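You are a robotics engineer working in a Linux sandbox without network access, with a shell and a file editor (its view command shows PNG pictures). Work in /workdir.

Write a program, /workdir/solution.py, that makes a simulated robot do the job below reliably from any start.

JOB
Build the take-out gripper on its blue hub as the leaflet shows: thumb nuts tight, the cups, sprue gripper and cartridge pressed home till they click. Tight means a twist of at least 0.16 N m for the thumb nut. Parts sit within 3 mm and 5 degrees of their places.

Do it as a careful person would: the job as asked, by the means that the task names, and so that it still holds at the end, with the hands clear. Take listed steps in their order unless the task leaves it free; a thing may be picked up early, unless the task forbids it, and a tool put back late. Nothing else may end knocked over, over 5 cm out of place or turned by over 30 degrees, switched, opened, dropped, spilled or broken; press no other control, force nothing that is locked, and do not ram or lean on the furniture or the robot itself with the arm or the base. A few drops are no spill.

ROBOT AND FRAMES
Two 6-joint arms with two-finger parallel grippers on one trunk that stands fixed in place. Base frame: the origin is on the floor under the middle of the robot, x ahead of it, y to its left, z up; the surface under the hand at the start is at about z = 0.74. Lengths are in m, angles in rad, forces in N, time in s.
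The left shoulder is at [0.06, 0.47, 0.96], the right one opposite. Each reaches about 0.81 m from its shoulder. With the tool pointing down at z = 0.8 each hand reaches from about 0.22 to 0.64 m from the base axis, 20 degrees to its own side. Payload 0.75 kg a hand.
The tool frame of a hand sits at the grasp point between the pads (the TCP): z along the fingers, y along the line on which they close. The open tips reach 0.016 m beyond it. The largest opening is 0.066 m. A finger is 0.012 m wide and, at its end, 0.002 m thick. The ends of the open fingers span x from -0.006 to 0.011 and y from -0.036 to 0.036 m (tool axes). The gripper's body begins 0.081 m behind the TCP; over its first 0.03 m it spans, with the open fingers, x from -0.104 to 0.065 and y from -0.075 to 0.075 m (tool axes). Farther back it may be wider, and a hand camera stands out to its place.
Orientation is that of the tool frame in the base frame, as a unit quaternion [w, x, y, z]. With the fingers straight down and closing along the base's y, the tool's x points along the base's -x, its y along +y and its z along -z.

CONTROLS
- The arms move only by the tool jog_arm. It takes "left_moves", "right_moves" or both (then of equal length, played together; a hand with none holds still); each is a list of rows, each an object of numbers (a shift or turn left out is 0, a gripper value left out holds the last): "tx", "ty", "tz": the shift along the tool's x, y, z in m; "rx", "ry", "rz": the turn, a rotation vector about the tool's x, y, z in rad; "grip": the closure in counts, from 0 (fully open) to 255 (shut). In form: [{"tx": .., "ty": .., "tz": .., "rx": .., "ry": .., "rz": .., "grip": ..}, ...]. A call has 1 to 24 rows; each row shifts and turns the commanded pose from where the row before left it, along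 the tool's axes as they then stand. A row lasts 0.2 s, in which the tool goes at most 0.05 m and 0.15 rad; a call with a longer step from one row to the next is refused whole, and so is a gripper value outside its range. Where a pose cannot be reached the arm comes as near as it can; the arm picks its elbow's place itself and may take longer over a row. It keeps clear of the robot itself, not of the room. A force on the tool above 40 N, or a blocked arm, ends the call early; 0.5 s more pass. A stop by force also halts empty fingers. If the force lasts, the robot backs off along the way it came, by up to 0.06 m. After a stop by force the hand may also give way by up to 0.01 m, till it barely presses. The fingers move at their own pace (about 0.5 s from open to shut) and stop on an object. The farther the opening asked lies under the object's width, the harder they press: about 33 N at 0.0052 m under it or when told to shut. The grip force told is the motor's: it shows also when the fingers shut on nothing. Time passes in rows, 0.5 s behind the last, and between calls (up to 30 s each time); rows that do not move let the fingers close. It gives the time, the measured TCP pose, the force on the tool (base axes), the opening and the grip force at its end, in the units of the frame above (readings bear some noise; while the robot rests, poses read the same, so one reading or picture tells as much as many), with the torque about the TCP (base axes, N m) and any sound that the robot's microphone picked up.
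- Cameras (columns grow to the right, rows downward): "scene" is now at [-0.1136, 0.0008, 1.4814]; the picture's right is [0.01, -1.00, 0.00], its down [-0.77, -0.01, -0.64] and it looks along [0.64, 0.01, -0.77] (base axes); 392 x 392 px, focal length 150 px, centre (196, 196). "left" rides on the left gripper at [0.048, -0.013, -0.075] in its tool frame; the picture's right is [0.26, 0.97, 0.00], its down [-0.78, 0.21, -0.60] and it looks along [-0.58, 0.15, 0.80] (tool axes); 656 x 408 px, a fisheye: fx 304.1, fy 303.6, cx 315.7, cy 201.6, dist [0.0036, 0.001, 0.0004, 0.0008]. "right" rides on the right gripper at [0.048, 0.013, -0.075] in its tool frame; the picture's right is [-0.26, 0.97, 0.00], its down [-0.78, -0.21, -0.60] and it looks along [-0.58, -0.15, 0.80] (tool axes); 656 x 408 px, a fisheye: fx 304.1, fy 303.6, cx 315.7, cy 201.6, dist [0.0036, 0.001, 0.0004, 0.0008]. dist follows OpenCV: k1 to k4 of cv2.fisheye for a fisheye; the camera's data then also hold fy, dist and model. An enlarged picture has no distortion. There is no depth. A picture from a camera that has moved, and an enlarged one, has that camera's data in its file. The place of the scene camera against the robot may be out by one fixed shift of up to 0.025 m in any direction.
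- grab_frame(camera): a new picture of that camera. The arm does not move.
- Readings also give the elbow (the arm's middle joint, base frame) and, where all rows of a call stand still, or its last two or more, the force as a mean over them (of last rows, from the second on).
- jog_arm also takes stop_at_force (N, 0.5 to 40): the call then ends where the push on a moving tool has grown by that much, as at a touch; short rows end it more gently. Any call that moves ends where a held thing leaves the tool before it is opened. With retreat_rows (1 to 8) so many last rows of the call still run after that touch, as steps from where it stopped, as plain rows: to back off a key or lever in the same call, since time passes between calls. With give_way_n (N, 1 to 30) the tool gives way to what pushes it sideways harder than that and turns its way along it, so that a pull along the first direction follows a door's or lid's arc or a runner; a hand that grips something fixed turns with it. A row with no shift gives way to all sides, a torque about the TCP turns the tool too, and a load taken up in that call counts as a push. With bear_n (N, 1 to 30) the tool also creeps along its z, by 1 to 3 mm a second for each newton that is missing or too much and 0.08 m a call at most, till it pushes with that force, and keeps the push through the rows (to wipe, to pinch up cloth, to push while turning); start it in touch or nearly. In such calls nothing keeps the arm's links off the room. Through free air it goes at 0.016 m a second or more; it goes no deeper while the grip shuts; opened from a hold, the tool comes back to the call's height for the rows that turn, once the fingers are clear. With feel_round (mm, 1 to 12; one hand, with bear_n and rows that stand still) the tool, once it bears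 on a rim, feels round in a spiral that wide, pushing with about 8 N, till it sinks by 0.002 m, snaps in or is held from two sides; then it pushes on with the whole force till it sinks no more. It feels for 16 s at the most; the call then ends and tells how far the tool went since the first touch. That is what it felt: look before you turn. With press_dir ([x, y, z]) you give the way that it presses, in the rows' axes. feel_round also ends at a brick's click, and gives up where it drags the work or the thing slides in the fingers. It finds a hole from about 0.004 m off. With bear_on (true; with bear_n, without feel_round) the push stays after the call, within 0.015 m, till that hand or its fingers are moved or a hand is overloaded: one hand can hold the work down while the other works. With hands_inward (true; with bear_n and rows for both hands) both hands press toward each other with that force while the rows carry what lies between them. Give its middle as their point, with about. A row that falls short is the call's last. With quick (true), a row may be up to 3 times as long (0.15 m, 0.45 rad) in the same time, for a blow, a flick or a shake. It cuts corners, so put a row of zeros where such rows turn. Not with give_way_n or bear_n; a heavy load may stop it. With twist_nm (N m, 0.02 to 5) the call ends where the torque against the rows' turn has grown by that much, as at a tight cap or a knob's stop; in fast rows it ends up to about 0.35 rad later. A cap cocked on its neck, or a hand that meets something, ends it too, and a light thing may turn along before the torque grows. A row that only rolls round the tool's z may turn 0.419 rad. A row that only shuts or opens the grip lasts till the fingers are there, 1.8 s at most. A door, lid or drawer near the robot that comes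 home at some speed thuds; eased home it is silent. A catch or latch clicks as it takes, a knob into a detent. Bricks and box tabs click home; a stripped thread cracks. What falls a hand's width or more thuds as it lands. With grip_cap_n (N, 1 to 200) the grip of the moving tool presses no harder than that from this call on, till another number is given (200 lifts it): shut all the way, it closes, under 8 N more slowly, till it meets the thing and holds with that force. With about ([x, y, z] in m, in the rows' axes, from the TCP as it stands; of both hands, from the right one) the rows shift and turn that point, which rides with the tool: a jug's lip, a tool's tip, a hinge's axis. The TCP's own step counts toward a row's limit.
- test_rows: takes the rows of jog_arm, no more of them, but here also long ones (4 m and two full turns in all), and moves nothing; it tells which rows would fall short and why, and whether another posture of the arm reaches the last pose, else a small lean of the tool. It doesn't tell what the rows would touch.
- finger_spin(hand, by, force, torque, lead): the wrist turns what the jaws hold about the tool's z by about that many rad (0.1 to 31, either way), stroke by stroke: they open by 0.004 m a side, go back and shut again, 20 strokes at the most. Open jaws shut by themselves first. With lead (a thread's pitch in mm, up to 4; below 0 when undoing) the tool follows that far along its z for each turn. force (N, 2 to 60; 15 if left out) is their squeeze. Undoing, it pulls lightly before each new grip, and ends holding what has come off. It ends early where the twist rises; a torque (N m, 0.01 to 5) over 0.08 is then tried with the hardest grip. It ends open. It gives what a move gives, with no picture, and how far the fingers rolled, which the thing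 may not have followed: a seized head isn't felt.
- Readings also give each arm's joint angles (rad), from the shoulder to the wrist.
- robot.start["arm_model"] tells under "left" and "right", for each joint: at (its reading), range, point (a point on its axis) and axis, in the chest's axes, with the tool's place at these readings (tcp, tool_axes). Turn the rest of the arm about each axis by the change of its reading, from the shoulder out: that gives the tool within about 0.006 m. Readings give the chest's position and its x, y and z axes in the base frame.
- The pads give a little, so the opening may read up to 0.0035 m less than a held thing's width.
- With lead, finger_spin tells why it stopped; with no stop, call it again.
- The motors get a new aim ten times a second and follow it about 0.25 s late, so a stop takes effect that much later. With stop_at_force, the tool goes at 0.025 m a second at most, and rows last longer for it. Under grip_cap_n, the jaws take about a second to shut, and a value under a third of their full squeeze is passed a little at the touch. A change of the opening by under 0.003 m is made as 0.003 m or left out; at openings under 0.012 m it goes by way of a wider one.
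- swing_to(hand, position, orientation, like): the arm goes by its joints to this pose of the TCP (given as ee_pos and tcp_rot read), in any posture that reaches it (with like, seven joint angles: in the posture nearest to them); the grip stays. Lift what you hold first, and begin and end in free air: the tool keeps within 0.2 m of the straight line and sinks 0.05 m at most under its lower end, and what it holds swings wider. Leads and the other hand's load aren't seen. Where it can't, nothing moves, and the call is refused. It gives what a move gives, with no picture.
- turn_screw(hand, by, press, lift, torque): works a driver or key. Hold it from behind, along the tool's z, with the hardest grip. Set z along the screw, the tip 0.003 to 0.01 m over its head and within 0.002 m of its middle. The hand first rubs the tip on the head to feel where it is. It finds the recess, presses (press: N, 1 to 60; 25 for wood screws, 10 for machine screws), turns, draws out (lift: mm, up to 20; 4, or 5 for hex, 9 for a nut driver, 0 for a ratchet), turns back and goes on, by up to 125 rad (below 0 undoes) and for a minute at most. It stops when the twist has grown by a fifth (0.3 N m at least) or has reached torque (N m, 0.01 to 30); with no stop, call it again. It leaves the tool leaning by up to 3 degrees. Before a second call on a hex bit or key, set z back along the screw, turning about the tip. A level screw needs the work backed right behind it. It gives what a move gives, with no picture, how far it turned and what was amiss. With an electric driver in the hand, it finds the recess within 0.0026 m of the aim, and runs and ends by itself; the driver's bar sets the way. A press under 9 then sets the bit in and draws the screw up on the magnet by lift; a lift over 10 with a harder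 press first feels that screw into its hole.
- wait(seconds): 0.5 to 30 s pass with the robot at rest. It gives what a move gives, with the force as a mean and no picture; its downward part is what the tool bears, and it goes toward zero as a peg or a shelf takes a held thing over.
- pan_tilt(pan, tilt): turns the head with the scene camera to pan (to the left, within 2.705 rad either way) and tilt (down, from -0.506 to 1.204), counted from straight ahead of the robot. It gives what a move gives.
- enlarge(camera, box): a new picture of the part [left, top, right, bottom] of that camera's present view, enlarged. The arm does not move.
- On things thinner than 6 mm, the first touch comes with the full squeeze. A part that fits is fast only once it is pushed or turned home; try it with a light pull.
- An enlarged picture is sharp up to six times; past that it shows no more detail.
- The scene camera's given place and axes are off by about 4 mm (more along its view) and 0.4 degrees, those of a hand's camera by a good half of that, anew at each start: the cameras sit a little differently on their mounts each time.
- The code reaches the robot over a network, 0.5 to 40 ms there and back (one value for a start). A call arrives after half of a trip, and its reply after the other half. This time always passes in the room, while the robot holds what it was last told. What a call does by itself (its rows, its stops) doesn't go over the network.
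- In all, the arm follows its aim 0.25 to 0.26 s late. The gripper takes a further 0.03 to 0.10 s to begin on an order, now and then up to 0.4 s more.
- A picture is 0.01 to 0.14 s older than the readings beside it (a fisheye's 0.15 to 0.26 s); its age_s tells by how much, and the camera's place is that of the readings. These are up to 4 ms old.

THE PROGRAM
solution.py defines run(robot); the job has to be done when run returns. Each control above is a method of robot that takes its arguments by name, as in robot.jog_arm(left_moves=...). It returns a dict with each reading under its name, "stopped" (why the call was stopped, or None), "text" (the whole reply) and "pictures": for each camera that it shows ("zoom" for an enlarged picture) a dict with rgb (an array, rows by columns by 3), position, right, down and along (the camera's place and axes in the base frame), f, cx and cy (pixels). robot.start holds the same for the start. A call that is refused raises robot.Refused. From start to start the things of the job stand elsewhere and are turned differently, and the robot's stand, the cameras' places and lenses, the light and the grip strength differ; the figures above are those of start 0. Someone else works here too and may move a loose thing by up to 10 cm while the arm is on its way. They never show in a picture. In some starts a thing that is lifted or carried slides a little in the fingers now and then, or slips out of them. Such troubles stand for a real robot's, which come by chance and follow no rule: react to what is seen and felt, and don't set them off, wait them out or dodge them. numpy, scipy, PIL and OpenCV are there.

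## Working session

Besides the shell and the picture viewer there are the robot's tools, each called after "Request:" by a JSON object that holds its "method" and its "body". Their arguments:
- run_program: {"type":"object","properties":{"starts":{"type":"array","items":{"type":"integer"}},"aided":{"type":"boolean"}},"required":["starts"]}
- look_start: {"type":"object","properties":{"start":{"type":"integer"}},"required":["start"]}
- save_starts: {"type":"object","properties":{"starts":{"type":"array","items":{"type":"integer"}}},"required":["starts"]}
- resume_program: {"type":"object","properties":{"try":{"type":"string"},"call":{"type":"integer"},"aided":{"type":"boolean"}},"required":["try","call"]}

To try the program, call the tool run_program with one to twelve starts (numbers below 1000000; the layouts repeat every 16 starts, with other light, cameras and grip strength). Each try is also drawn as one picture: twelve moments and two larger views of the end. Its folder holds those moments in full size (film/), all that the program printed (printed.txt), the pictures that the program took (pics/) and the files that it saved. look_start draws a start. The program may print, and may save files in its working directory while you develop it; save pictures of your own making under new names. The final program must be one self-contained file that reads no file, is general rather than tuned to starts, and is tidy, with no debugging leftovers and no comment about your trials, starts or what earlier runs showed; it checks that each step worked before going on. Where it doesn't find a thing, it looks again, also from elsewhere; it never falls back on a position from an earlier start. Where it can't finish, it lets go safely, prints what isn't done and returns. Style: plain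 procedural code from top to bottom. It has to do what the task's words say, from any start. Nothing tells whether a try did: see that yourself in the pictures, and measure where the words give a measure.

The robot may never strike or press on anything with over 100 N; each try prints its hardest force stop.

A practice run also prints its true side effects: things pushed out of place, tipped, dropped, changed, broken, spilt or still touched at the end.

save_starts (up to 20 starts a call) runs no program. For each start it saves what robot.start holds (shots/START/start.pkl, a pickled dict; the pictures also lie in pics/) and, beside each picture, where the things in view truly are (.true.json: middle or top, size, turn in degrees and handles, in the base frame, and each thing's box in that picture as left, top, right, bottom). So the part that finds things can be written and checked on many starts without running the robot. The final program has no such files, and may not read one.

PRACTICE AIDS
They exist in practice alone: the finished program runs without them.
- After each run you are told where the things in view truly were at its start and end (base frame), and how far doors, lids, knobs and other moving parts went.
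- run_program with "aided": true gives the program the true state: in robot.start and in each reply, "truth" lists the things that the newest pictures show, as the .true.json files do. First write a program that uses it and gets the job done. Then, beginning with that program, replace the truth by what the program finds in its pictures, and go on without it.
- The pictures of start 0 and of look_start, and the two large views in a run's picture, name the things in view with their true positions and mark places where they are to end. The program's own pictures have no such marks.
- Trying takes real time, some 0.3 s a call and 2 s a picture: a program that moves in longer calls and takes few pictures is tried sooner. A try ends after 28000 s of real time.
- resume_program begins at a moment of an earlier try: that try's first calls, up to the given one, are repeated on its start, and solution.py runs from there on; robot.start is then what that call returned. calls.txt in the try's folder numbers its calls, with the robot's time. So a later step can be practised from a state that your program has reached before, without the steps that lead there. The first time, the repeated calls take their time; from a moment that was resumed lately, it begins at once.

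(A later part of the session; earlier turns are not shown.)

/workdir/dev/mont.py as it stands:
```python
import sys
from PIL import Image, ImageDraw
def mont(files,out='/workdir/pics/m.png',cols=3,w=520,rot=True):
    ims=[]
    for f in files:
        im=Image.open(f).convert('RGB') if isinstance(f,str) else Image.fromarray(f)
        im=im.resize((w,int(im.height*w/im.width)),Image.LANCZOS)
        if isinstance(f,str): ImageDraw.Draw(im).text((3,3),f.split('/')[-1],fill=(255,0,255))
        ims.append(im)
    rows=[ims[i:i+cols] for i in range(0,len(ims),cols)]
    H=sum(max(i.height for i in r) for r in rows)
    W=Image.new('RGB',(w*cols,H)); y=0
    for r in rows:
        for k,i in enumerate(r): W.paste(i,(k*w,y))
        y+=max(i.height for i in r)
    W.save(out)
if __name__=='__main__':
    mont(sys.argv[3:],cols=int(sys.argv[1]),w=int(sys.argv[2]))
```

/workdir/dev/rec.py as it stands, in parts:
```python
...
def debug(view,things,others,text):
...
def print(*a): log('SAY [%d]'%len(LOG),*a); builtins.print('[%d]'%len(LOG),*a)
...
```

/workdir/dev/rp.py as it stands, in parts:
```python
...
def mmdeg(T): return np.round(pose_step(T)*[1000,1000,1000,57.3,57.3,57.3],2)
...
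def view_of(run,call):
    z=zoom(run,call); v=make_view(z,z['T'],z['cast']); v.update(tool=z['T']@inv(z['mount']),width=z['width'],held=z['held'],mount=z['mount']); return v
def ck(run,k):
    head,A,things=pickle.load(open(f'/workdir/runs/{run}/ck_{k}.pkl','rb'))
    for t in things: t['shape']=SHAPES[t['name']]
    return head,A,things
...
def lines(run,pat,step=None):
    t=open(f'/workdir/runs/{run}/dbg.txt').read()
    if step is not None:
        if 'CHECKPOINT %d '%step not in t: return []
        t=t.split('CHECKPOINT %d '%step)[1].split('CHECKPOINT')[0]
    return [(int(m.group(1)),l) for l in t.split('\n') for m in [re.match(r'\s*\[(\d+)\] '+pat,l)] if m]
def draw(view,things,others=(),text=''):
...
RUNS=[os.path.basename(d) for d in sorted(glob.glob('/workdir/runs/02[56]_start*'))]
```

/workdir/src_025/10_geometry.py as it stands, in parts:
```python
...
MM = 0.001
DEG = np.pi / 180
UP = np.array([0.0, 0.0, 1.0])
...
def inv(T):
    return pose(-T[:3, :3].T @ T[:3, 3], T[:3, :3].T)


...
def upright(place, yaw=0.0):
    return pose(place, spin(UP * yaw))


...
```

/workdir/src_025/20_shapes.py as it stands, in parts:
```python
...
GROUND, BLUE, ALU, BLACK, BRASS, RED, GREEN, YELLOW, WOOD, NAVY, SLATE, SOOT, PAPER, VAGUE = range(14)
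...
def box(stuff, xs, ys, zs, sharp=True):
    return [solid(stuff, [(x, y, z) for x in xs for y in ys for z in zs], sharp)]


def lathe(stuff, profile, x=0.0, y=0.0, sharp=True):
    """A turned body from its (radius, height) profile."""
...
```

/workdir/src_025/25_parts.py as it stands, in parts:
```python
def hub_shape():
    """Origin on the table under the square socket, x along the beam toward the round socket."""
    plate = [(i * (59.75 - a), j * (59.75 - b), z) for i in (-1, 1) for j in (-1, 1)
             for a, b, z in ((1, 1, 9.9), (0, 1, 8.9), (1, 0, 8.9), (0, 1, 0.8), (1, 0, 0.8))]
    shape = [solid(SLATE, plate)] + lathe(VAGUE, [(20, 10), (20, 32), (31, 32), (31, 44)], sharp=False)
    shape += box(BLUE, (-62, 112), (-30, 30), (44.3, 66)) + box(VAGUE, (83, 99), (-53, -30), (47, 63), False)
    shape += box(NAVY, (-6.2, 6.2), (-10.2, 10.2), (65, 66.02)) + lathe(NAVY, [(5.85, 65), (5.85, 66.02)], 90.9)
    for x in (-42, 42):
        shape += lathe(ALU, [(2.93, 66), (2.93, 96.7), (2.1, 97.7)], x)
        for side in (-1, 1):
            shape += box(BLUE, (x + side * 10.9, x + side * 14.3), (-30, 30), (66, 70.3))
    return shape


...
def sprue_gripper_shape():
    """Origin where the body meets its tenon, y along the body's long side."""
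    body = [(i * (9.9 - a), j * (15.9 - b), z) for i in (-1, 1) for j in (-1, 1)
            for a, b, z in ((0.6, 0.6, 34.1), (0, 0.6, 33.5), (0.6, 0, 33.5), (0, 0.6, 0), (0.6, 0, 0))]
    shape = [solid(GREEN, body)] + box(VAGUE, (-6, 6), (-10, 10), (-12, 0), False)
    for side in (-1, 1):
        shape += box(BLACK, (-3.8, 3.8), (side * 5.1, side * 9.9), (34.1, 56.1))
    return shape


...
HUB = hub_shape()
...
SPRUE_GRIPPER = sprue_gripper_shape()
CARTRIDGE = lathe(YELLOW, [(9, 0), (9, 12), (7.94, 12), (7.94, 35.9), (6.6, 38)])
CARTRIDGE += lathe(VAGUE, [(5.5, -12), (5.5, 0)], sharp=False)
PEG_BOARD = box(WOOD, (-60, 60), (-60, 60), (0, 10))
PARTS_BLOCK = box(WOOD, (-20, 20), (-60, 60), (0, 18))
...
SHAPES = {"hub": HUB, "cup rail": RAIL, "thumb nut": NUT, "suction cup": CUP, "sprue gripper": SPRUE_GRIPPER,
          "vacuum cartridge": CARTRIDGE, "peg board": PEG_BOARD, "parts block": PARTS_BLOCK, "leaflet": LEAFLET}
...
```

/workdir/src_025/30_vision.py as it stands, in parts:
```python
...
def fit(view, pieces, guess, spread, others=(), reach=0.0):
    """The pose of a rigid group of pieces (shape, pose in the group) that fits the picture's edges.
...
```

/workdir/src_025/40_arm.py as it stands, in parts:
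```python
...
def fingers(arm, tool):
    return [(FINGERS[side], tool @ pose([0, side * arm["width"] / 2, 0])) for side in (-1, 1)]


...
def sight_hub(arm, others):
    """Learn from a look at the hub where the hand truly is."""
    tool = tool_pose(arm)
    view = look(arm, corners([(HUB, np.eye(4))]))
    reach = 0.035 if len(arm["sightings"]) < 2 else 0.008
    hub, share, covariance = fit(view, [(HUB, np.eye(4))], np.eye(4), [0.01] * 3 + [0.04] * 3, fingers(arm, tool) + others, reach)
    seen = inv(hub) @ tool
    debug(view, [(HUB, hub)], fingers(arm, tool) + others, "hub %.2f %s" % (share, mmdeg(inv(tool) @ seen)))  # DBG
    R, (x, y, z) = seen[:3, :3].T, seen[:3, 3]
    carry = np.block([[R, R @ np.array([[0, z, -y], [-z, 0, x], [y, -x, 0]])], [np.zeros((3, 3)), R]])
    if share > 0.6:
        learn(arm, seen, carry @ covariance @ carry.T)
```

```bash
cd /workdir && cat src/55_plan.py src/58_job.py
```

```text
# ---------------------------------------------------------------- choosing how to hold a part

ANY = np.arange(-180, 180, 10) * DEG
HALF = np.array([0, np.pi])
# A hold: the part's point that comes between the fingertips, its width there, and the hand's possible headings to it.
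HOLDS = {"cup rail": [((0, 0, 0.0125), 0.020, HALF + np.pi / 2)],
         "thumb nut": [((0, 0, 0.0095), 0.0236, ANY)],
         "suction cup": [((0, 0, 0.017), 0.030, ANY)],
         "sprue gripper": [((0, 0, 0.046), 0.020, HALF)],
         "vacuum cartridge": [((0, 0, 0.032), 0.016, ANY)]}
STEM_HOLDS = [((0, side * STEM, 0.050), 0.015, ANY) for side in (-1, 1)]
# How far above its seat a part is when it begins to enter it.
ENTRY = {"cup rail": 0.0317, "thumb nut": 0.0117, "suction cup": 0.0068, "sprue gripper": 0.012, "vacuum cartridge": 0.012}
TILTS = np.arange(0, 56, 3) * DEG
TAKE_GAP = 0.012
LEAVE_GAP = 0.006
HOVER = 0.025
ROOMY = 8 * MM


def merit(arm, T, width, obstacles, rise):
    """How good a pose is to work in: its clearance, less something for a twisted wrist. -1 if it is out of reach."""
    to_wrist = T[:3, 3] + UP * rise - WRIST * T[:3, 2] - shoulder(arm)
    aside = abs(wrap(heading_of(T) - np.arctan2(to_wrist[1], to_wrist[0])))
    q = joints_for(arm, T) if norm(to_wrist) < REACH and aside < 95 * DEG else None
    if q is None or q[4] < 0.4:
        return -1.0
    points = apply(T, hand_points(width))
    clear = min(points[:, 2].min() + 4 * MM, clearance(points, obstacles, ROOMY))
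    return clear - (abs(q[3]) + 0.5 * aside + 10 * max(0, 0.6 - q[4])) * MM


def plan_carry(arm, thing, starts, goals, holds, things, rise):
    """The best way to take the thing at one of the starts and to have it at one of the goals, or rise above it."""
    obstacles, known, best = standing(things, thing), {}, {"merit": -1.0, "clear": -1.0}
    ways = [(point, width, heading) for point, width, headings in holds for heading in headings]

    def best_of(poses, hold, width, rise):
        rated = []
        for T in poses:
            key = (*np.round((T @ hold)[:3].ravel(), 4), width)
            if key not in known:
                known[key] = merit(arm, T @ hold, width, obstacles, rise)
            rated.append(known[key])
        return max(rated), poses[int(np.argmax(rated))]

    for tilt in TILTS:
        for point, width, heading in ways if ROOMY - 4 * MM * tilt > best["merit"] else []:
            hold = hand_pose(point, heading, tilt)
            leaving, goal = best_of(goals, hold, width + LEAVE_GAP, rise)
            if leaving > -1 and 0.7 * leaving + 0.3 * ROOMY - 4 * MM * tilt > best["merit"]:
                taking, start = best_of(starts, hold, width + TAKE_GAP, HOVER)
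                value = 0.7 * min(taking, leaving) + 0.3 * max(taking, leaving) - 4 * MM * tilt
                if taking > -1 and value > best["merit"]:
                    best = {"merit": value, "clear": min(taking, leaving), "arm": arm, "thing": thing,
                            "start": start, "goal": goal, "hold": hold, "width": width}
    return best


def turned(name, T):
    """The poses that are as good as T for a part of that name."""
    return [T @ upright((0, 0, 0), turn) for turn in (ANY if HOLDS[name][0][2] is ANY else HALF)]


def free_spots(arms, thing, things):
    """Poses on the bare table that both hands can reach."""
    middle = (shoulder(arms["left"]) + shoulder(arms["right"])) / 2 * [1, 1, 0]
    yaws = [0] if HOLDS[thing["name"]][0][2] is ANY else np.arange(-20, 41, 10) * DEG
    spots = [upright(middle + [x, y, 0], yaw) for x in (0.24, 0.27, 0.30) for y in (-0.05, -0.02, 0.01, 0.04) for yaw in yaws]
    return [T for T in spots if clearance(apply(T, POINTS[thing["name"]]), standing(things, thing), 0.02) >= 0.02]


def plan_part(arms, things, name, seat):
    """The next carry for a part of that name: to its seat, or first to where the right hand can take it well."""
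    right, goals, rise, options = arms["right"], turned(name, seat), ENTRY[name] + 0.010, []
    for thing in loose(things, name):
        direct = plan_carry(right, thing, [thing["pose"]], goals, HOLDS[name], things, rise)
        options.append((direct["merit"] + 3 * MM, dict(direct, to_seat=True)))
        spots = free_spots(arms, thing, things) if name in ("cup rail", "thumb nut") else []
        second = plan_carry(right, thing, spots, goals, HOLDS[name], things, rise) if spots else direct
        for arm in arms.values() if second["merit"] > direct["merit"] + 3 * MM else []:
            holds = HOLDS[name] + (STEM_HOLDS if name == "cup rail" else [])
            first = plan_carry(arm, thing, [thing["pose"]], turned(name, second["start"]), holds, things, HOVER)
            value = 0.7 * min(first["merit"], second["merit"]) + 0.3 * max(first["merit"], second["merit"])
            options.append((value, dict(first, to_seat=False)))
    plan = max(options, key=lambda option: option[0])[1]
    log("plan", name, [(round(v * 1000, 1), p["to_seat"]) for v, p in options], sh(plan))  # DBG
    if plan["clear"] < -4 * MM:
        raise Trouble("there is no way to take a %s" % name)
    return plan


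def plan_strokes(arm, place, width, obstacles):
    """The tilt and the two headings between which the hand can turn a nut at that place the farthest."""
    best, headings = (-1.0, 0.0, 0.0, 0.0), np.arange(-50, 136, 5) * DEG
    for tilt in np.arange(0, 31, 1.5) * DEG:
        merits = np.array([merit(arm, hand_pose(place, heading, tilt), width, obstacles, 0) for heading in headings])
        for first in range(len(headings)):
            for last in range(first + 3, min(first + 19, len(headings))):
                value = (last - first) * 0.25 * MM + min(merits[first:last + 1].min(), 3 * MM) * 1.5 - 4 * MM * tilt
                best = max(best, (value, tilt, headings[last], headings[first]))
    return best[1:]


# ---------------------------------------------------------------- taking and putting down

def take(plan, things):
    """Check from above that the part is still there, grip it and lift it."""
    arm, thing, hold = plan["arm"], plan["thing"], plan["hold"]
    set_jaws(arm, plan["width"] + TAKE_GAP)
    T = thing["pose"] @ hold
    back = np.clip((OVER_ALL - tips_of(T)[2]) / -T[2, 2], HOVER, 0.13)
    travel(arm, raised(arm, T @ pose([0, 0, -back]), OVER_ALL), things)
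    if not locate(arm, thing, things):
        raise Trouble("the %s is not where it was" % thing["name"])
    travel(arm, within_reach(arm, shifted(thing["pose"] @ hold, UP * HOVER)), things)
    if not locate(arm, thing, things):
        raise Trouble("the %s is not where it was" % thing["name"])
    T = thing["pose"] @ hold
    go(arm, shifted(T, UP * 0.015), T, speed=0.05)
    settle(arm, T, 1.0 * MM)
    set_jaws(arm, 0)
    log("closed", arm["width"], arm["squeeze"], (tool_pose(arm) - T)[:3, 3] * 1000, arm["force"])  # DBG
    if not holds_part(plan):
        raise Trouble("the fingers missed the %s" % thing["name"])
    thing["grip"] = inv(tool_pose(arm)) @ thing["pose"]
    thing["grip"][1, 3] -= apply(thing["grip"], tips_of(hold))[1]
    thing["origin"], arm["held"] = thing["pose"], thing
    go(arm, within_reach(arm, shifted(tool_pose(arm), UP * 0.02)), speed=0.04, free=False)
    log("lifted", arm["width"], arm["force"])  # DBG
    check_grip(plan, things)


def holds_part(plan):
    return -5.5 * MM < plan["arm"]["width"] - plan["width"] < 2.5 * MM


def check_grip(plan, things):
    if not holds_part(plan):
        raise Trouble("the %s has left the fingers" % plan["thing"]["name"])
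    measure_grip(plan["arm"], things)


def withdraw(arm):
    """Open the fingers a little and rise."""
    set_jaws(arm, arm["width"] + LEAVE_GAP + 2 * MM)
    arm["held"] = None
    go(arm, within_reach(arm, shifted(tool_pose(arm), UP * HOVER)), speed=0.06)


def put_down(arm, goal, things):
    thing = arm["held"]
    travel(arm, within_reach(arm, shifted(goal @ inv(thing["grip"]), UP * 0.015)), things)
    measure_grip(arm, things)
    T = goal @ inv(thing["grip"])
    go(arm, shifted(T, UP * 0.008), shifted(T, UP * -0.003), speed=0.03, free=False)
    log("down", mmdeg(inv(goal) @ held_pose(arm)), arm["force"])  # DBG
    thing["pose"] = shifted(goal, (held_pose(arm) - goal)[:3, 3] * [1, 1, 0])
    withdraw(arm)


def free_hands(arms, things):
    """After a trouble: set back what a hand still holds, and take the hands out of the way."""
    for arm in arms.values():
        try:
            if arm["held"] is not None and arm["held"]["origin"] is not None and arm["width"] > 0.008:
                put_down(arm, arm["held"]["origin"], things)
        except (Trouble, arm["robot"].Refused) as trouble:
            print("While setting it back: %s." % trouble)
        if arm["held"] is not None or arm["squeeze"] > 5:
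            withdraw(arm)
        park(arm, things)


# ---------------------------------------------------------------- seating the parts

CAPTURE = 1.0 * MM       # how far from the middle of its seat a part still slides in
FIRM = 33                # N; more than any of the push fits takes
TIGHT = 0.2              # N m
NUT_WIDTH = 0.0236


def lean_on(arm, T, force):
    """Aim at T, pushing down with about that force on what is in the way."""
    q = joints_for(arm, within_reach(arm, T, STRETCH, 5 * DEG), arm["q"])
    if q is None or send(arm, [q - lag(arm, q, arm["way"], -UP * force)], rests=2):
        raise Trouble("the %s hand could not push on" % arm["hand"])


def height_over(arm, goal):
    return held_pose(arm)[2, 3] - goal[2, 3]


def enter(plan, things):
    """Lower the held part till it has entered its seat.

    Where the part lands on the rim, the mouth is less likely to be; each try goes to the likeliest spot left."""
    arm, thing, goal = plan["arm"], plan["thing"], plan["goal"]
    entry = ENTRY[thing["name"]]
    inside = entry - min(3 * MM, 0.25 * entry)
    spots = np.array([(x, y, 0) for x in np.arange(-16, 17) for y in np.arange(-16, 17)]) * 0.25 * MM
    catches = np.exp(-(np.linalg.norm(spots[:, None] - spots, axis=2) / CAPTURE) ** 4)
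    odds = 1 / (1 + np.sum(spots ** 2, 1) / MM ** 2) ** 2
    aside = np.cross(UP, goal[:3, 3] - shoulder(arm))
    aside *= 3 * MM / norm(aside)
    trim = np.zeros(3)
    travel(arm, within_reach(arm, shifted(goal @ inv(thing["grip"]), UP * (entry + 0.012))), things)
    for number in range(24):
        if number % 3 == 0:
            check_grip(plan, things)
        spot = spots[np.argmax(catches @ odds)]
        mouth = shifted(goal, spot + trim + UP * entry) @ inv(thing["grip"])
        aim = shifted(mouth, UP * -0.002)
        go(arm, shifted(mouth, UP * 0.009 + aside), shifted(mouth, UP * 0.005), aim, speed=0.012, free=False, push=2)
        landed = (held_pose(arm)[:3, 3] - goal[:3, 3]) * [1, 1, 0]
        log("  tried", spot * 1000, "landed", landed * 1000, "%.1f" % (height_over(arm, goal) * 1000), arm["force"])  # DBG
        for force in (5, 8):
            if height_over(arm, goal) > inside:
                lean_on(arm, aim, force)
                log("     pushed", mmdeg(inv(goal) @ held_pose(arm)), arm["force"])  # DBG
        if height_over(arm, goal) < inside:
            return
        trim -= 0.4 * (landed - spot)
        odds *= 1 - 0.7 * np.exp(-(np.linalg.norm(spots - landed, axis=1) / CAPTURE) ** 4)
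        go(arm, shifted(tool_pose(arm), UP * 0.008), speed=0.03, free=False)
    raise Trouble("the %s would not enter its seat" % thing["name"])


def lower_rail(arm, goal):
    """Slide the rail down its stud till it lies between the hub's ribs."""
    home = goal @ inv(arm["held"]["grip"])
    go(arm, shifted(home, UP * 0.008), speed=0.02, free=False)
    go(arm, shifted(home, UP * -0.003), speed=0.02, free=False)
    for turn in (0, 2, -2, 4, -4, 0):
        log("  rail", mmdeg(inv(goal) @ held_pose(arm)), arm["force"])  # DBG
        if height_over(arm, goal) > 1.5 * MM:
            lean_on(arm, goal @ upright(UP * -0.002, turn * DEG) @ inv(arm["held"]["grip"]), 10)


def press(arm, home):
    """Push straight down, harder and harder, till there is a click; home is the tool's pose with the part seated."""
    for force in range(8, 61, 4):
        if "snap" in arm["heard"] or arm["force"][2] > FIRM or tool_pose(arm)[2, 3] < home[2, 3] - 4 * MM:
            break
        lean_on(arm, home, force)
        log("     press", force, (tool_pose(arm) - home)[:3, 3] * 1000, arm["force"], arm["width"])  # DBG
    move(arm, tool_pose(arm), free=False)


def press_from_above(arm, part, seat, things):
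    """Press a part that stands in its seat home with the fingertips."""
    width, height = TOPS[part["name"]]
    top = [((0, 0, height + 2 * MM), width - LEAVE_GAP, HOLDS[part["name"]][0][2])]
    plan = plan_carry(arm, part, turned(part["name"], seat), turned(part["name"], seat), top, things, HOVER)
    if plan["clear"] < -4 * MM:
        raise Trouble("there is no way to press the %s" % part["name"])
    home = shifted(plan["goal"] @ plan["hold"], UP * -4 * MM)
    set_jaws(arm, width)
    travel(arm, within_reach(arm, shifted(home, UP * HOVER)), things)
    go(arm, shifted(home, UP * 0.015), home, speed=0.015, free=False)
    press(arm, home)
    go(arm, within_reach(arm, shifted(home, UP * HOVER)), speed=0.05)


def height_in_seat(arm, part, seat, things):
    """How far above its seat the hand's camera sees the part; None if it doesn't see it there."""
    view = look(arm, corners([(part["shape"], seat)]))
    others = standing(things, part) + fingers(arm, tool_pose(arm))
    T, share = refit(view, part["shape"], seat, others, 6 * MM, 3 * MM)
    debug(view, [(part["shape"], T)], others, "seat %s %.2f %s" % (part["name"], share, mmdeg(inv(seat) @ T)))  # DBG
    in_place = norm((T - seat)[:2, 3]) < 3.5 * MM and abs(wrap(yaw_of(T) - yaw_of(seat))) < 4 * DEG
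    return T[2, 3] - seat[2, 3] if share > 0.5 and in_place else None


def arc(arm, centre, first, last, tilt, rise=0.0, pace=7 * DEG, **options):
    """Turn the hand about the upright line through centre, rising by so much half way."""
    shares = np.linspace(0, 1, int(abs(last - first) / pace) + 2)[1:]
    stops = [hand_pose(centre + UP * rise * np.sin(np.pi * s), first + s * (last - first), tilt) for s in shares]
    return move(arm, *stops, speed=0.1, **options)


def tighten(arm, nut, seat, things):
    """Run the nut down, stroke by stroke, till it is on the rail and stops three strokes, each a harder one."""
    centre = seat[:3, 3] + UP * 0.0115
    tilt, first, last = plan_strokes(arm, centre, NUT_WIDTH, standing(things, nut))
    log("strokes", tilt / DEG, first / DEG, last / DEG)  # DBG
    set_jaws(arm, NUT_WIDTH + LEAVE_GAP)
    start = hand_pose(centre, first, tilt)
    travel(arm, within_reach(arm, shifted(start, UP * 0.02)), things)
    go(arm, start, speed=0.05)
    stops = 0
    for _ in range(int(10 * 2 * np.pi / (first - last))):
        set_jaws(arm, 0)
        if arm["width"] < NUT_WIDTH - 5 * MM:
            raise Trouble("the fingers missed the thumb nut on its stud")
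        stopped = arc(arm, centre - UP * MM, first, last, tilt, pace=(3 if stops else 7) * DEG,
                      free=False, rests=0, twist_nm=TIGHT + 0.04 * stops)
        log("  stroke", stops, tips_of(tool_pose(arm)) * 1000, "h %.1f" % (heading_of(tool_pose(arm)) / DEG), arm["force"], arm["torque"], arm["width"], arm["squeeze"])  # DBG
        stops = stops + 1 if "torque" in str(stopped) or arm["torque"][2] > TIGHT + 0.05 else 0
        set_jaws(arm, NUT_WIDTH + LEAVE_GAP)
        arc(arm, centre, heading_of(tool_pose(arm)), first, tilt, 0.007 if tilt > 5 * DEG else 0)
        if stops == 3:
            height = height_in_seat(arm, nut, seat, things)
            if height is None or height < 2 * MM:
                go(arm, within_reach(arm, shifted(start, UP * HOVER)), speed=0.06)
                return
            stops = 0
    raise Trouble("the thumb nut did not come tight")


# For pressing with the fingertips: their opening, and the height of the part's top.
TOPS = {"suction cup": (0.022, 0.025), "sprue gripper": (0.013, 0.056), "vacuum cartridge": (0.0, 0.038)}


def fit_part(head, arms, things, name, seat):
    """Bring a part of that name to its seat and make it fast there, starting afresh after any trouble."""
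    arm = arms["right"]
    arm["heard"] = ""
    for _ in range(10):
        try:
            survey(head, arms, things, name)
            entered = [part for part in loose(things, name) if name != "cup rail" and norm((part["pose"] - seat)[:3, 3]) < 0.012]
            if entered:
                part, goal = entered[0], seat
            else:
                plan = plan_part(arms, things, name, seat)
                part, goal = plan["thing"], plan["goal"]
                take(plan, things)
                if not plan["to_seat"]:
                    put_down(plan["arm"], goal, things)
                    continue
                part["pose"], arm["heard"] = goal, ""
                enter(plan, things)
                part["origin"] = None
                if name == "cup rail":
                    lower_rail(arm, goal)
                elif name in TOPS:
                    press(arm, goal @ inv(part["grip"]))
                withdraw(arm)
            if name == "thumb nut":
                tighten(arm, part, goal, things)
            elif name in TOPS and "snap" not in arm["heard"]:
                press_from_above(arm, part, goal, things)
                if "snap" not in arm["heard"]:
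                    raise Trouble("the %s did not click" % name)
            height = height_in_seat(arm, part, goal, things)
            if height is None or height > 2.5 * MM:
                raise Trouble("the %s does not show in its seat" % name)
            part["pose"], part["fitted"] = goal, True
            return
        except (Trouble, arm["robot"].Refused) as trouble:
            print("Trying again: %s." % trouble)
            free_hands(arms, things)
    raise Trouble("the %s could not be fitted" % name)


# The leaflet's steps in their order, with each part's place on the hub.
STEPS = ([("cup rail", (x, 0, 0.066)) for x in (0.042, -0.042)]
         + [("thumb nut", (x, 0, 0.086)) for x in (0.042, -0.042)]
         + [("suction cup", (x, y, 0.1225)) for x in (0.042, -0.042) for y in (STEM, -STEM)]
         + [("sprue gripper", (0, 0, 0.066)), ("vacuum cartridge", (0.0909, 0, 0.066))])


def run(robot):
    arms = {hand: make_arm(robot, hand) for hand in ("left", "right")}
    head, things, steps = {"robot": robot, "base": pose(UP * -TABLE)}, [], list(STEPS)
    try:
        get_ready(head, arms, things)
        while steps:
            checkpoint(len(STEPS) - len(steps), head, arms, things)  # DBG
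            name, place = steps[0]
            fit_part(head, arms, things, name, pose(place))
            steps.pop(0)
    except (Trouble, robot.Refused) as trouble:
        print("Stopped: %s. Not done: %s." % (trouble, ", ".join(name for name, _ in steps)))
    try:
        free_hands(arms, things)
    except (Trouble, robot.Refused) as trouble:
        print("The hands are not clear: %s." % trouble)
    if not steps:
        print("The take-out gripper is built.")
```

```bash
cd /workdir && cat dev/rec.py dev/rp.py dev/t30.py dev/t33.py; nproc; free -g; du -sh runs; df -h . | tail -1
```

```text
import pickle,time,traceback
np.set_printoptions(precision=2,suppress=True,linewidth=170)
LOG=[]; NOTES=[]; T0=time.time(); LAST={}
class Rec:
    def __init__(s,robot): s._r=robot; s.start=robot.start; s.Refused=robot.Refused
    def __getattr__(s,n):
        def f(**k):
            try: r=getattr(s._r,n)(**k)
            except s.Refused as e: log('   REFUSED',n,e); raise
            LOG.append((n,k,{a:(b if a!='pictures' else {c:{x:y for x,y in p.items() if x!='rgb'} for c,p in b.items()}) for a,b in r.items()}))
            if r['stopped']: log('   [%d] %s stopped: %s'%(len(LOG),n,r['stopped']))
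            if r.get('heard'): log('   [%d] heard %s'%(len(LOG),r['heard']))
            return r
        return f
_look=look
def look(arm,*a,**k):
    v=_look(arm,*a,**k); LOG[-1][2]['pictures']['zoom'].update(T=v['T'],mount=arm['mount'].copy(),width=arm['width'],call=len(LOG),cast=arm['cast'],held=arm['held'] and (arm['held']['name'],held_pose(arm))); return v
def dump(): pickle.dump(LOG,open('log.pkl','wb'))
def mmdeg(T): return np.round(pose_step(T)*[1000,1000,1000,57.3,57.3,57.3],2)
def debug(view,things,others,text):
    log('  [%d] %s'%(len(LOG),text))
    im=(255*(view['rgb']/255)**0.7).astype(np.uint8)
    e=visible_edges(view,list(things),list(others),4)
    if len(e['pixels']):
        o,c=find_edges(view,e,3)
        for p,a,b in zip(e['pixels'],o,c):
            cv2.circle(im,tuple(int(v) for v in np.round(p*8)),8,(0,255,0) if abs(a)<1.5 and b>0.15 else (255,0,255),-1,cv2.LINE_AA,3)
    cv2.putText(im,'%d '%len(LOG)+text[:32],(4,22),0,0.8,(255,255,0),2)
    cv2.imwrite('d%04d_%s.jpg'%(len(LOG),text.split()[0]),im[...,::-1])
    if text.startswith('survey'): pickle.dump({k:(x.astype(np.uint8) if k=='rgb' else x) for k,x in view.items() if k not in('colours','paints')},open('v%04d.pkl'%len(LOG),'wb'))
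import builtins
def log(*a):
    with open('dbg.txt','a') as f: builtins.print(*a,file=f)
def print(*a): log('SAY [%d]'%len(LOG),*a); builtins.print('[%d]'%len(LOG),*a)
def checkpoint(k,head,A,things):
    st=({k:v for k,v in head.items() if k!='robot'},{h:{k:v for k,v in a.items() if k not in('robot',)} for h,a in A.items()},things)
    pickle.dump(st,open('ck_%s.pkl'%k,'wb')); log('CHECKPOINT',k,len(LOG),LOG and LOG[-1][2].get('clock'),'real %.0f cpu %.0f'%(time.time()-T0,time.process_time())); dump()
def sh(p): 
    if p['merit']<-0.5: return 'none'
    a,b=p['start']@p['hold'],p['goal']@p['hold']
    return '%s m%.1f c%.1f y%.0f t%.0f h%.0f>%.0f start %s goal %s'%(p['arm']['hand'],p['merit']*1000,p['clear']*1000,tips_of(p['hold'])[1]*1000,180-lean_of(a)/DEG,heading_of(a)/DEG,heading_of(b)/DEG,p['start'][:2,3],p['goal'][:3,3])
_run=run
def run(robot):
    try: _run(Rec(robot)); log('END',len(LOG),'real %.0f cpu %.0f'%(time.time()-T0,time.process_time()))
    except Exception: log(traceback.format_exc()); raise
    finally: dump()
# offline replay of a run's pictures
exec(open('/workdir/dev/off.py').read())
from PIL import Image
import re,os
def log(*a): pass
def mmdeg(T): return np.round(pose_step(T)*[1000,1000,1000,57.3,57.3,57.3],2)
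_L={}
def LOG(run):
    if run not in _L: _L[run]=pickle.load(open(f'/workdir/runs/{run}/log.pkl','rb'))
    return _L[run]
_Z={}
def zfile(run,call):
    if run not in _Z:
        fs=sorted(glob.glob(f'/workdir/runs/{run}/pics/*_zoom.png'),key=lambda f:int(os.path.basename(f).split('_')[0]))
        _Z[run]=dict(zip([i+1 for i,e in enumerate(LOG(run)) if e[0]=='enlarge'],fs))
    return _Z[run].get(call)
def zoom(run,call):
    z=dict(LOG(run)[call-1][2]['pictures']['zoom']); z['rgb']=np.array(Image.open(zfile(run,call)).convert('RGB')); return z
def view_of(run,call):
    z=zoom(run,call); v=make_view(z,z['T'],z['cast']); v.update(tool=z['T']@inv(z['mount']),width=z['width'],held=z['held'],mount=z['mount']); return v
def ck(run,k):
    head,A,things=pickle.load(open(f'/workdir/runs/{run}/ck_{k}.pkl','rb'))
    for t in things: t['shape']=SHAPES[t['name']]
    return head,A,things
def has(run,call): return zfile(run,call) is not None
def lines(run,pat,step=None):
    t=open(f'/workdir/runs/{run}/dbg.txt').read()
    if step is not None:
        if 'CHECKPOINT %d '%step not in t: return []
        t=t.split('CHECKPOINT %d '%step)[1].split('CHECKPOINT')[0]
    return [(int(m.group(1)),l) for l in t.split('\n') for m in [re.match(r'\s*\[(\d+)\] '+pat,l)] if m]
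def draw(view,things,others=(),text=''):
    im=(255*(view['rgb']/255)**0.7).astype(np.uint8).copy()
    e=visible_edges(view,list(things),list(others),4)
    if len(e['pixels']):
        o,c=find_edges(view,e,3)
        for p,a,b in zip(e['pixels'],o,c):
            cv2.circle(im,tuple(int(v) for v in np.round(p*8)),8,(0,255,0) if abs(a)<1.5 and b>0.15 else (255,0,255),-1,cv2.LINE_AA,3)
    cv2.putText(im,text[:40],(4,22),0,0.7,(255,255,0),2)
    return im
from mont import mont
RUNS=[os.path.basename(d) for d in sorted(glob.glob('/workdir/runs/02[56]_start*'))]
import re,glob,sys
import numpy as np
def nums(s): return [float(v) for v in re.findall(r'-?\d+\.\d*',s)]
for step in (8,9):
  print('STEP',step)
  for d in sorted(glob.glob('runs/02[56]_start*')):
    t=open(d+'/dbg.txt').read()
    if 'CHECKPOINT %d'%step not in t: continue
    t=t.split('CHECKPOINT %d'%step)[1].split('CHECKPOINT')[0].split('SAY')[0]
    tries=t.split('  tried')[1:]
    out=[]
    for k,x in enumerate(tries):
        L=x.split('\n'); v=nums(L[0]); last=[nums(l) for l in L if 'pushed' in l]
        ok='press' in x
        e=(last[-1][:3]+[last[-1][-1]]) if last else v[3:5]+[v[6],v[-1]]
        if k<3 or ok: out.append('%s(%.1f,%.1f z%.1f F%.0f>%.1f,%.1f z%.1f F%.0f)'%('OK' if ok else 'x',v[3],v[4],v[6],v[-1],*e))
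    pr=[nums(l)[:3] for l in t.split('\n') if 'press 12' in l]
    seat=[l.split('[')[-1][:18] for l in t.split('\n') if ' seat ' in l]
    print(d[9:].ljust(8),len(tries),' '.join(out),'| in',pr[:1],seat[:1])
exec(open('/workdir/dev/rp.py').read())
from scipy.spatial import cKDTree
src=open('/workdir/dev/env.py').read(); exec(src[src.index('def shape_ba'):].split('\ndef ')[0])
def sprue(g,item=None):
    X,Y,H,c,t=g['X'],g['Y'],g['H'],g['c'],g['t']
    body=[(i*(X-a),j*(Y-b),z) for i in(-1,1) for j in(-1,1) for a,b,z in((c,c,H),(0,c,H-t),(c,0,H-t),(0,c,g['z0']),(c,0,g['z0']))]
    s=[solid(GREEN,body)]+box(VAGUE,(-6,6),(-10,10),(-12,0),False)
    for side in(-1,1): s+=box(BLACK,(-g['jx'],g['jx']),(side*g['yi'],side*g['yo']),(H,g['jz']))
    return [(s,np.eye(4))]
def cart(g,item=None):
    return [(lathe(YELLOW,[(g['rt'],g['zt']),(g['rt'],0),(g['r1'],0),(g['r1'],g['z1']),(g['r2'],g['z1']),(g['r2'],g['z2']),(g['r3'],g['z3'])]),np.eye(4))]
G={'sprue':dict(X=9.9,Y=15.9,H=34.1,c=0.6,t=0.6,z0=0.0,jx=3.8,yi=5.1,yo=9.9,jz=56.1),'vacuum':dict(rt=5.5,zt=-11.5,r1=9,z1=12,r2=7.94,z2=35.9,r3=6.6,z3=38)}
def items_of(name,step,maker):
    items=[]
    for run in RUNS:
        if not lines(run,'locate '+name,step): continue
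        head,A,things=ck(run,step); part=[t for t in things if t['name'].startswith(name)][0]
        seat=pose([0.0 if step==8 else 0.0909,0,0.066])
        for kind,sel in(('locate',slice(0,2)),('grip',slice(0,2)),('seat',slice(0,1))):
          for call,l in lines(run,kind+' '+name,step)[sel]:
            if float(l.split()[4])<0.6: continue
            v=view_of(run,call); arm=dict(A['right'],width=v['width'])
            others=standing(things,part)+fingers(arm,v['tool'])
            T={'locate':part['pose'],'grip':v['held'] and v['held'][1],'seat':seat}[kind]
            sp={'locate':[3*MM,3*MM,0.3*MM,0.2*DEG,0.2*DEG,3*DEG],'grip':[1.5*MM,1.5*MM,1.5*MM,1*DEG,1*DEG,1*DEG],'seat':[0.3*MM,0.3*MM,0.3*MM,0.2*DEG,0.2*DEG,0.5*DEG]}[kind]
            T2,share,_=fit(v,maker(G[name]),T,sp,others,4*MM)
            if share>0.55: items.append(dict(view=v,T=T2,guess=T,spread=sp,others=others,run=run,what=kind,call=call,pw=3))
    return items
if __name__=='__main__':
  name=sys.argv[1]; step,maker={'sprue':(8,sprue),'vacuum':(9,cart)}[name]
  items=items_of(name,step,maker); print(len(items))
  g=shape_ba(items,maker,G[name],list(G[name]),iters=7)
  for kind in('locate','grip','seat'):
    d=np.array([mmdeg(inv(i['guess'])@i['T']) for i in items if i['what']==kind]); print(kind,len(d),d.mean(0),d.std(0))
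  mont([draw(i['view'],[(maker(g)[0][0],i['T'])],i['others'],i['what']) for i in items[:6]],cols=3,w=440,out='/workdir/pics/m_%s.png'%name)
2
               total        used        free      shared  buff/cache   available
Mem:               3           0           3           0           0           3
Swap:              0           0           0
2.9G	runs
/dev/vda        252G  4.4G   77G   6% /
```

```bash
cd /workdir && cat dev/off.py | head -40; for r in 026_start12 025_start1 026_start8 026_start9 026_start10; do echo $r; grep -E "\] (hub|fingers) " runs/$r/dbg.txt | cut -c1-90 | head -14 | awk '$3<0.75 || /fingers/'; done; cat dev/t31.py
```

```text
import sys,glob,pickle,time; sys.path.insert(0,'/workdir/dev')
for f in sorted(glob.glob('/workdir/src/[1-5]*.py')): exec(compile(open(f).read(),f,'exec'))
np.set_printoptions(precision=2,suppress=True,linewidth=170)
class R0:
    def __init__(s,n=0): s.start=pickle.load(open(f'/workdir/shots/{n}/start.pkl','rb'))
def arms(n=0):
    r=R0(n); A={h:make_arm(r,h) for h in('left','right')}
    for a in A.values(): a['base']=inv(upright([0.515,-0.065,0.74]))
    return A
def reach(a,T): return norm(T[:3,3]-WRIST*T[:3,2]-shoulder(a))
026_start12
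  [24] fingers 0.96 [-0.41 -1.03  2.09  0.05  0.07  0.24] cast [-0.02  0.02  0.  ]
  [26] hub 0.35 [ 0.34  6.39  8.14  4.69 -5.4  -1.92]
  [28] hub 0.13 [-4.22 -0.13 -1.19  0.51  0.35 -2.82]
  [30] hub 0.15 [-17.09  11.39 -20.8   -1.77  -1.1   -1.76]
  [32] hub 0.17 [-7.31 11.65 -3.89  1.1  -0.2  -4.35]
025_start1
  [20] fingers 1.00 [ 0.14  0.22 -1.34  0.06 -0.02 -0.1 ] cast [-0.09  0.09  0.  ]
  [33] fingers 0.94 [ 0.73 -2.12  2.36  0.32 -0.17 -0.05] cast [0.   0.02 0.  ]
  [35] hub 0.38 [-3.09  3.17 -1.67 -0.93 -2.77 -1.89]
026_start8
  [24] fingers 0.96 [ 3.68 -2.15 -6.63  0.12  0.15  0.11] cast [ 0.03 -0.02  0.  ]
  [37] fingers 0.97 [-1.06  1.2  -0.87  0.13  0.01  0.11] cast [-0.03  0.02  0.  ]
  [39] hub 0.36 [-21.61   2.25 -11.85   0.01  -0.27  -2.71]
026_start9
  [20] fingers 1.00 [-1.33 -0.19  1.15  0.08 -0.06  0.25] cast [0.01 0.04 0.  ]
  [33] fingers 0.98 [-0.8   0.55 -2.16 -0.19 -0.04 -0.01] cast [0.03 0.03 0.  ]
  [35] hub 0.31 [-6.17 -1.   -9.06  0.49 -2.32 -1.86]
026_start10
  [24] fingers 1.00 [-0.07  1.14 -0.75  0.11  0.37  0.22] cast [ 0.02 -0.03  0.  ]
  [37] fingers 0.94 [ 2.97  1.14 -4.39 -0.25  0.3  -0.08] cast [ 0.   -0.03  0.  ]
  [39] hub 0.43 [  4.38 -10.72   0.37   0.25  -3.34   3.65]
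exec(open('/workdir/dev/rp.py').read())
ims=[]
for step,name in ((8,'sprue'),(9,'vacuum')):
  for run in RUNS:
    G=lines(run,'grip '+name,step)
    if len(G)<2: continue
    head,A,things=ck(run,step)
    for call,l in G[1:3]:
        if not has(run,call): continue
        v=view_of(run,call); arm=dict(A['right'],width=v['width'])
        others=[(t['shape'],t['pose']) for t in things[1:] if t['fitted']]+fingers(arm,v['tool'])+[(SHAPES[v['held'][0]],v['held'][1])]
        c=pose([0.0 if step==8 else 0.0909,0,0.066])
        T,share,cov=fit(v,[(HUB,inv(c))],c,[1*MM,1*MM,0.3*MM,0.05*DEG,0.05*DEG,0.05*DEG],others)
        L=LOG(run); js=[r['right_joint angles'][0] for n,k,r in L[call-5:call] if 'right_joint angles' in r]
        print(run,call,'%.2f'%share,mmdeg(inv(c)@T)[:3],np.sqrt(np.diag(cov))[:3]*1000,'j1',js[-3:])
        if run in('025_start0','026_start9','026_start14') and call==G[1][0]: ims.append(draw(v,[(HUB,T@inv(c))],others,run))
mont(ims,cols=3,w=440)
```

```bash
cd /workdir && cat > dev/t34.py <<'E'
exec(open('/workdir/dev/rp.py').read())
def search_hub(view, others, wide):
    best=(None,0.0,None); n=0
    for turn, rise in [(0,0)]+[(t,r) for r in (0,12,-12) for t in (3,-3,6,-6,0)][:wide*99]:
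        T = upright(UP*rise*MM, turn*DEG); n+=1
        for reach in (0.05 if wide else 0.008, 0.008, 0):
            T, share, cov = fit(view, [(HUB, np.eye(4))], T, [0.01]*3+[0.04]*3, others, reach)
        if share>best[1]: best=(T,share,cov)
        if share>0.75: break
    return best,n
for run in RUNS:
    for call,l in lines(run,'hub '):
        s=float(l.split()[2])
        if s>0.7: continue
        v=view_of(run,call); arm={'width':v['width']}
        t=time.time(); (T,share,cov),n=search_hub(v,fingers(arm,v['tool']),True)
        print(run,call,s,'->%.2f'%share,n,mmdeg(inv(v['tool'])@inv(T)@v['tool']),'%.1fs'%(time.time()-t))
E
python3 dev/t34.py
```

```text
025_start1 35 0.38 ->0.95 1 [-12.62   7.41   2.64   1.52  -0.64  -2.19] 0.3s
026_start10 39 0.43 ->0.91 1 [ -5.58 -13.58   0.93  -0.62  -0.1    3.74] 0.3s
026_start12 26 0.35 ->0.93 3 [-13.14   6.27  -2.66   6.11  -1.36  -4.  ] 0.9s
026_start12 28 0.13 ->0.93 1 [-12.8    4.21   4.42   4.36   2.19  -6.32] 0.3s
026_start12 30 0.15 ->0.97 1 [ -9.99  22.64 -10.71   0.35  -5.65  -5.38] 0.2s
026_start12 32 0.17 ->0.95 1 [-13.63  10.05   4.23   3.01   0.48  -7.86] 0.3s
026_start8 39 0.36 ->0.81 8 [-24.7    5.81   3.99   1.23  -2.04  -1.86] 2.2s
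026_start9 35 0.31 ->0.91 7 [-15.01  -1.86   1.51   1.22  -2.34  -1.67] 1.9s
```

```bash
cd /workdir && python3 - <<'E'
import re
p='src/25_parts.py'; s=open(p).read()
a=s.index('    body = [(i * (9.9 - a)'); b=s.index('    return shape', a)
s=s[:a]+'''    shape = box(GREEN, (-9.35, 9.35), (-15.77, 15.77), (0, 34.2)) + box(VAGUE, (-6, 6), (-10, 10), (-11, 0), False)
    for side in (-1, 1):
        shape += box(BLACK, (-3.53, 3.53), (side * 5.06, side * 9.9), (34.2, 56.4))
'''+s[b:]
s=s.replace('''CARTRIDGE = lathe(YELLOW, [(9, 0), (9, 12), (7.94, 12), (7.94, 35.9), (6.6, 38)])
CARTRIDGE += lathe(VAGUE, [(5.5, -12), (5.5, 0)], sharp=False)
''','''CARTRIDGE = lathe(YELLOW, [(5.97, -11.1), (5.97, 0), (9, 0), (9, 12), (7.97, 12), (7.97, 35.9), (6.6, 38)])
''')
open(p,'w').write(s)
p='src/40_arm.py'; s=open(p).read()
a=s.index('    reach = 0.035 if len'); b=s.index('    seen = inv(hub) @ tool')
s=s[:a]+'''    others, fits = fingers(arm, tool) + others, []
    for turn, rise, wide in [(0, 0, 0.008)] + [(turn, rise, 0.05) for rise in (0, 12, -12) for turn in (0, 3, -3, 6, -6)]:
        hub = upright(UP * rise * MM, turn * DEG)
        for reach in (wide, 0.008, 0):
            hub, share, covariance = fit(view, [(HUB, np.eye(4))], hub, [0.01] * 3 + [0.04] * 3, others, reach)
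        fits.append((share, hub, covariance))
        if share > 0.85:
            break
    share, hub, covariance = max(fits, key=lambda found: found[0])
'''+s[b:]
s=s.replace('debug(view, [(HUB, hub)], fingers(arm, tool) + others, "hub','debug(view, [(HUB, hub)], others, "hub')
open(p,'w').write(s)
E
cat > dev/t35.py <<'E'
exec(open('/workdir/dev/rp.py').read())
ims=[]
for step,name,run in ((8,'sprue','025_start0'),(9,'vacuum','025_start0'),(9,'vacuum','026_start14'),(9,'vacuum','026_start11')):
    G=lines(run,'grip '+name,step); head,A,things=ck(run,step)
    call,l=G[1]
    v=view_of(run,call); arm=dict(A['right'],width=v['width'])
    ims.append(draw(v,[(HUB,np.eye(4)),(SHAPES[v['held'][0]],v['held'][1])],[(t['shape'],t['pose']) for t in things[1:] if t['fitted']]+fingers(arm,v['tool']),run))
mont(ims,cols=2,w=656)
E
python3 dev/t35.py; python3 dev/t30.py | cut -c1-260
```

```text
STEP 8
start0   20 x(0.1,0.8 z11.2 F10>0.1,0.7 z11.1 F9) x(-0.6,-0.6 z11.0 F5>-0.1,-0.4 z11.0 F7) x(0.7,-2.1 z11.2 F7>1.9,-1.4 z11.0 F8) OK(1.9,-0.8 z7.5 F1>1.9,-0.8 z7.5 F1) | in [[2.7, -0.39, 6.84]] ['0.32 0.2  0.39 0. ']
start1   5 x(0.1,-0.5 z11.0 F2>-1.6,-2.5 z11.9 F1) x(0.4,-0.6 z10.1 F-1>0.3,-0.7 z9.8 F1) x(-2.8,-0.1 z11.8 F-1>-2.1,-0.1 z11.6 F5) OK(-0.7,-0.8 z12.8 F-2>-0.8,-0.9 z8.4 F-0) | in [[-0.94, -0.58, 0.95]] [' 0.75 -0.13  0.28 ']
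start2   1 OK(-0.4,-0.5 z6.5 F-1>-0.4,-0.5 z6.5 F-1) | in [[-0.47, -0.69, 0.53]] ['0.43 0.38 0.09 0. ']
start3   6 x(-0.5,-2.1 z11.8 F0>0.0,-1.8 z11.4 F7) x(-0.0,-0.2 z10.6 F0>-0.2,-0.1 z9.0 F0) x(0.2,-0.1 z10.7 F1>-0.2,-0.2 z9.5 F1) OK(0.6,-0.6 z5.7 F-1>0.6,-0.6 z5.7 F-1) | in [[0.2, -1.14, 0.94]] [' 0.46 -0.11 -0.8  ']
start10  8 x(-0.6,0.2 z12.2 F0>-2.1,-1.4 z11.9 F1) x(0.2,-0.7 z11.1 F-1>-0.0,-0.7 z10.4 F-1) x(0.1,-0.2 z13.0 F0>-0.3,-0.9 z11.1 F2) OK(2.9,2.2 z11.9 F2>0.2,-0.3 z5.2 F1) | in [[0.21, -0.33, 0.87]] [' 0.4  -0.36  0.03 ']
start11  1 OK(0.3,-0.4 z8.4 F-0>0.3,-0.4 z8.4 F-0) | in [[0.4, 0.34, 0.81]] ['1.01 0.42 0.72 0. ']
start13  1 OK(-0.0,-0.6 z8.2 F2>-0.0,-0.6 z8.2 F2) | in [[0.15, -0.57, 0.42]] ['0.2  0.05 0.14 0. ']
start14  14 x(0.6,-0.5 z11.5 F1>0.2,-0.7 z11.4 F5) x(0.6,-0.5 z11.1 F9>0.5,-0.5 z11.1 F10) x(-0.3,0.4 z11.0 F10>-0.5,0.3 z10.9 F5) OK(1.6,-0.3 z9.4 F2>1.2,-0.6 z8.0 F1) | in [[1.15, -0.48, 4.41]] [' 0.38 -0.22  0.6  ']
start15  4 x(-0.2,0.4 z11.8 F3>-0.0,0.1 z11.7 F4) x(0.6,-0.9 z11.9 F8>0.7,-0.8 z11.8 F8) x(-0.3,-0.3 z11.5 F10>-0.3,-0.2 z11.5 F5) OK(0.8,-0.2 z6.7 F0>0.8,-0.2 z6.7 F0) | in [[0.56, -1.04, 1.14]] [' 0.65  0.01  0.38 ']
start4   4 x(-0.5,-0.6 z11.4 F6>-0.4,-0.6 z11.4 F5) x(0.6,0.1 z11.2 F5>0.8,0.1 z11.1 F6) x(-0.4,0.8 z11.2 F7>-0.5,0.8 z11.1 F5) OK(0.1,-0.5 z5.9 F1>0.1,-0.5 z5.9 F1) | in [[0.18, -0.1, 0.78]] [' 1.2  -0.02  1.66 ']
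start5   1 OK(-0.8,-1.2 z12.2 F-2>-0.8,-0.8 z5.8 F-1) | in [[0.18, -0.19, 1.06]] [' 0.87  0.38  1.09 ']
start8   1 OK(-0.3,-0.8 z5.6 F1>-0.3,-0.8 z5.6 F1) | in [[0.17, -0.54, 0.74]] [' 0.72  0.08 -0.04 ']
start9   10 x(0.4,-0.1 z11.2 F8>0.7,-0.0 z11.3 F4) x(0.0,-0.1 z11.1 F8>0.2,-0.3 z11.0 F8) x(-2.6,0.1 z11.2 F5>-1.5,0.4 z11.0 F8) OK(0.4,-0.9 z6.7 F1>0.4,-0.9 z6.7 F1) | in [[0.57, -0.14, 1.64]] [' 0.62  0.16 -0.65 ']
STEP 9
start0   4 x(1.3,3.0 z12.3 F8>-1.7,2.4 z12.1 F10) x(1.1,1.9 z12.0 F3>-1.0,0.6 z11.9 F5) x(1.1,0.3 z11.6 F8>0.3,0.1 z11.8 F6) OK(0.0,-1.3 z7.9 F1>0.0,-1.3 z7.9 F1) | in [[0.71, -0.99, 1.48]] [' 0.71  0.48  0.88 ']
start1   2 x(0.1,-0.2 z10.5 F2>-0.1,-0.6 z10.2 F4) OK(-0.3,-0.0 z10.4 F3>-2.6,0.3 z4.9 F2) | in [[-0.07, -1.02, 0.75]] [' 0.17 -0.81  1.39 ']
start2   10 x(-0.2,1.8 z12.4 F6>-1.5,0.9 z12.2 F10) x(-0.5,0.2 z12.1 F5>0.3,0.4 z11.3 F5) x(0.7,0.1 z11.4 F3>0.5,0.8 z11.1 F4) OK(1.2,-1.1 z11.0 F3>1.4,-2.2 z4.8 F2) | in [[0.43, -1.61, 1.28]] [' 0.69  1.71 -0.02 ']
start3   2 x(1.1,-0.1 z10.8 F3>-0.5,-1.3 z10.3 F5) OK(0.8,-0.7 z10.0 F3>-1.8,-0.8 z5.9 F2) | in [[0.85, -0.8, 1.31]] [' 2.35 -1.45  0.14 ']
start10  18 x(-0.7,2.6 z11.6 F4>-2.4,1.2 z11.6 F6) x(-0.5,1.6 z11.6 F2>-1.1,0.8 z11.3 F6) x(0.2,1.8 z11.1 F5>-1.2,1.4 z11.0 F8) OK(0.6,-0.9 z8.9 F3>0.6,-0.9 z8.9 F3) | in [[2.45, 0.79, 8.52]] []
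start11  24 x(0.7,2.2 z11.8 F4>0.9,0.8 z11.8 F5) x(0.5,0.8 z11.7 F8>-0.6,0.6 z11.7 F6) x(-0.2,0.4 z11.5 F6>0.2,0.2 z11.4 F10) | in [] []
start13  1 OK(0.1,-0.8 z6.5 F0>0.1,-0.8 z6.5 F0) | in [[0.54, -0.98, 1.17]] [' 0.76  0.46  0.77 ']
start14  24 x(-0.2,2.8 z11.8 F6>-2.3,1.2 z11.7 F6) x(0.4,2.8 z11.8 F8>-1.8,0.9 z11.8 F7) x(-0.3,0.4 z11.5 F6>-0.5,0.6 z11.3 F8) | in [] []
start15  1 OK(1.8,-0.6 z10.5 F3>-1.7,0.4 z5.2 F2) | in [[0.58, 0.05, 1.0]] [' 0.44 -0.68  0.71 ']
start4   1 OK(0.7,-0.5 z8.6 F1>0.7,-0.5 z8.6 F1) | in [[0.58, -0.49, 0.7]] [' 0.4 -1.2  0.1  0.']
start5   1 OK(1.0,-0.0 z9.1 F2>-1.9,0.9 z4.5 F1) | in [[0.81, -0.52, 1.32]] ['0. 0. 0. 0. 0. 0.]']
start8   1 OK(0.7,-0.9 z8.7 F2>0.7,-0.9 z8.7 F2) | in [[1.13, -0.58, 0.92]] ['0. 0. 0. 0. 0. 0.]']
start9   2 x(1.1,-0.0 z9.9 F3>-0.5,-0.7 z10.0 F5) OK(-0.1,-0.2 z10.4 F3>-0.8,-0.5 z9.0 F4) | in [[0.41, -1.28, 0.46]] ['0. 0. 0. 0. 0. 0.]']
```

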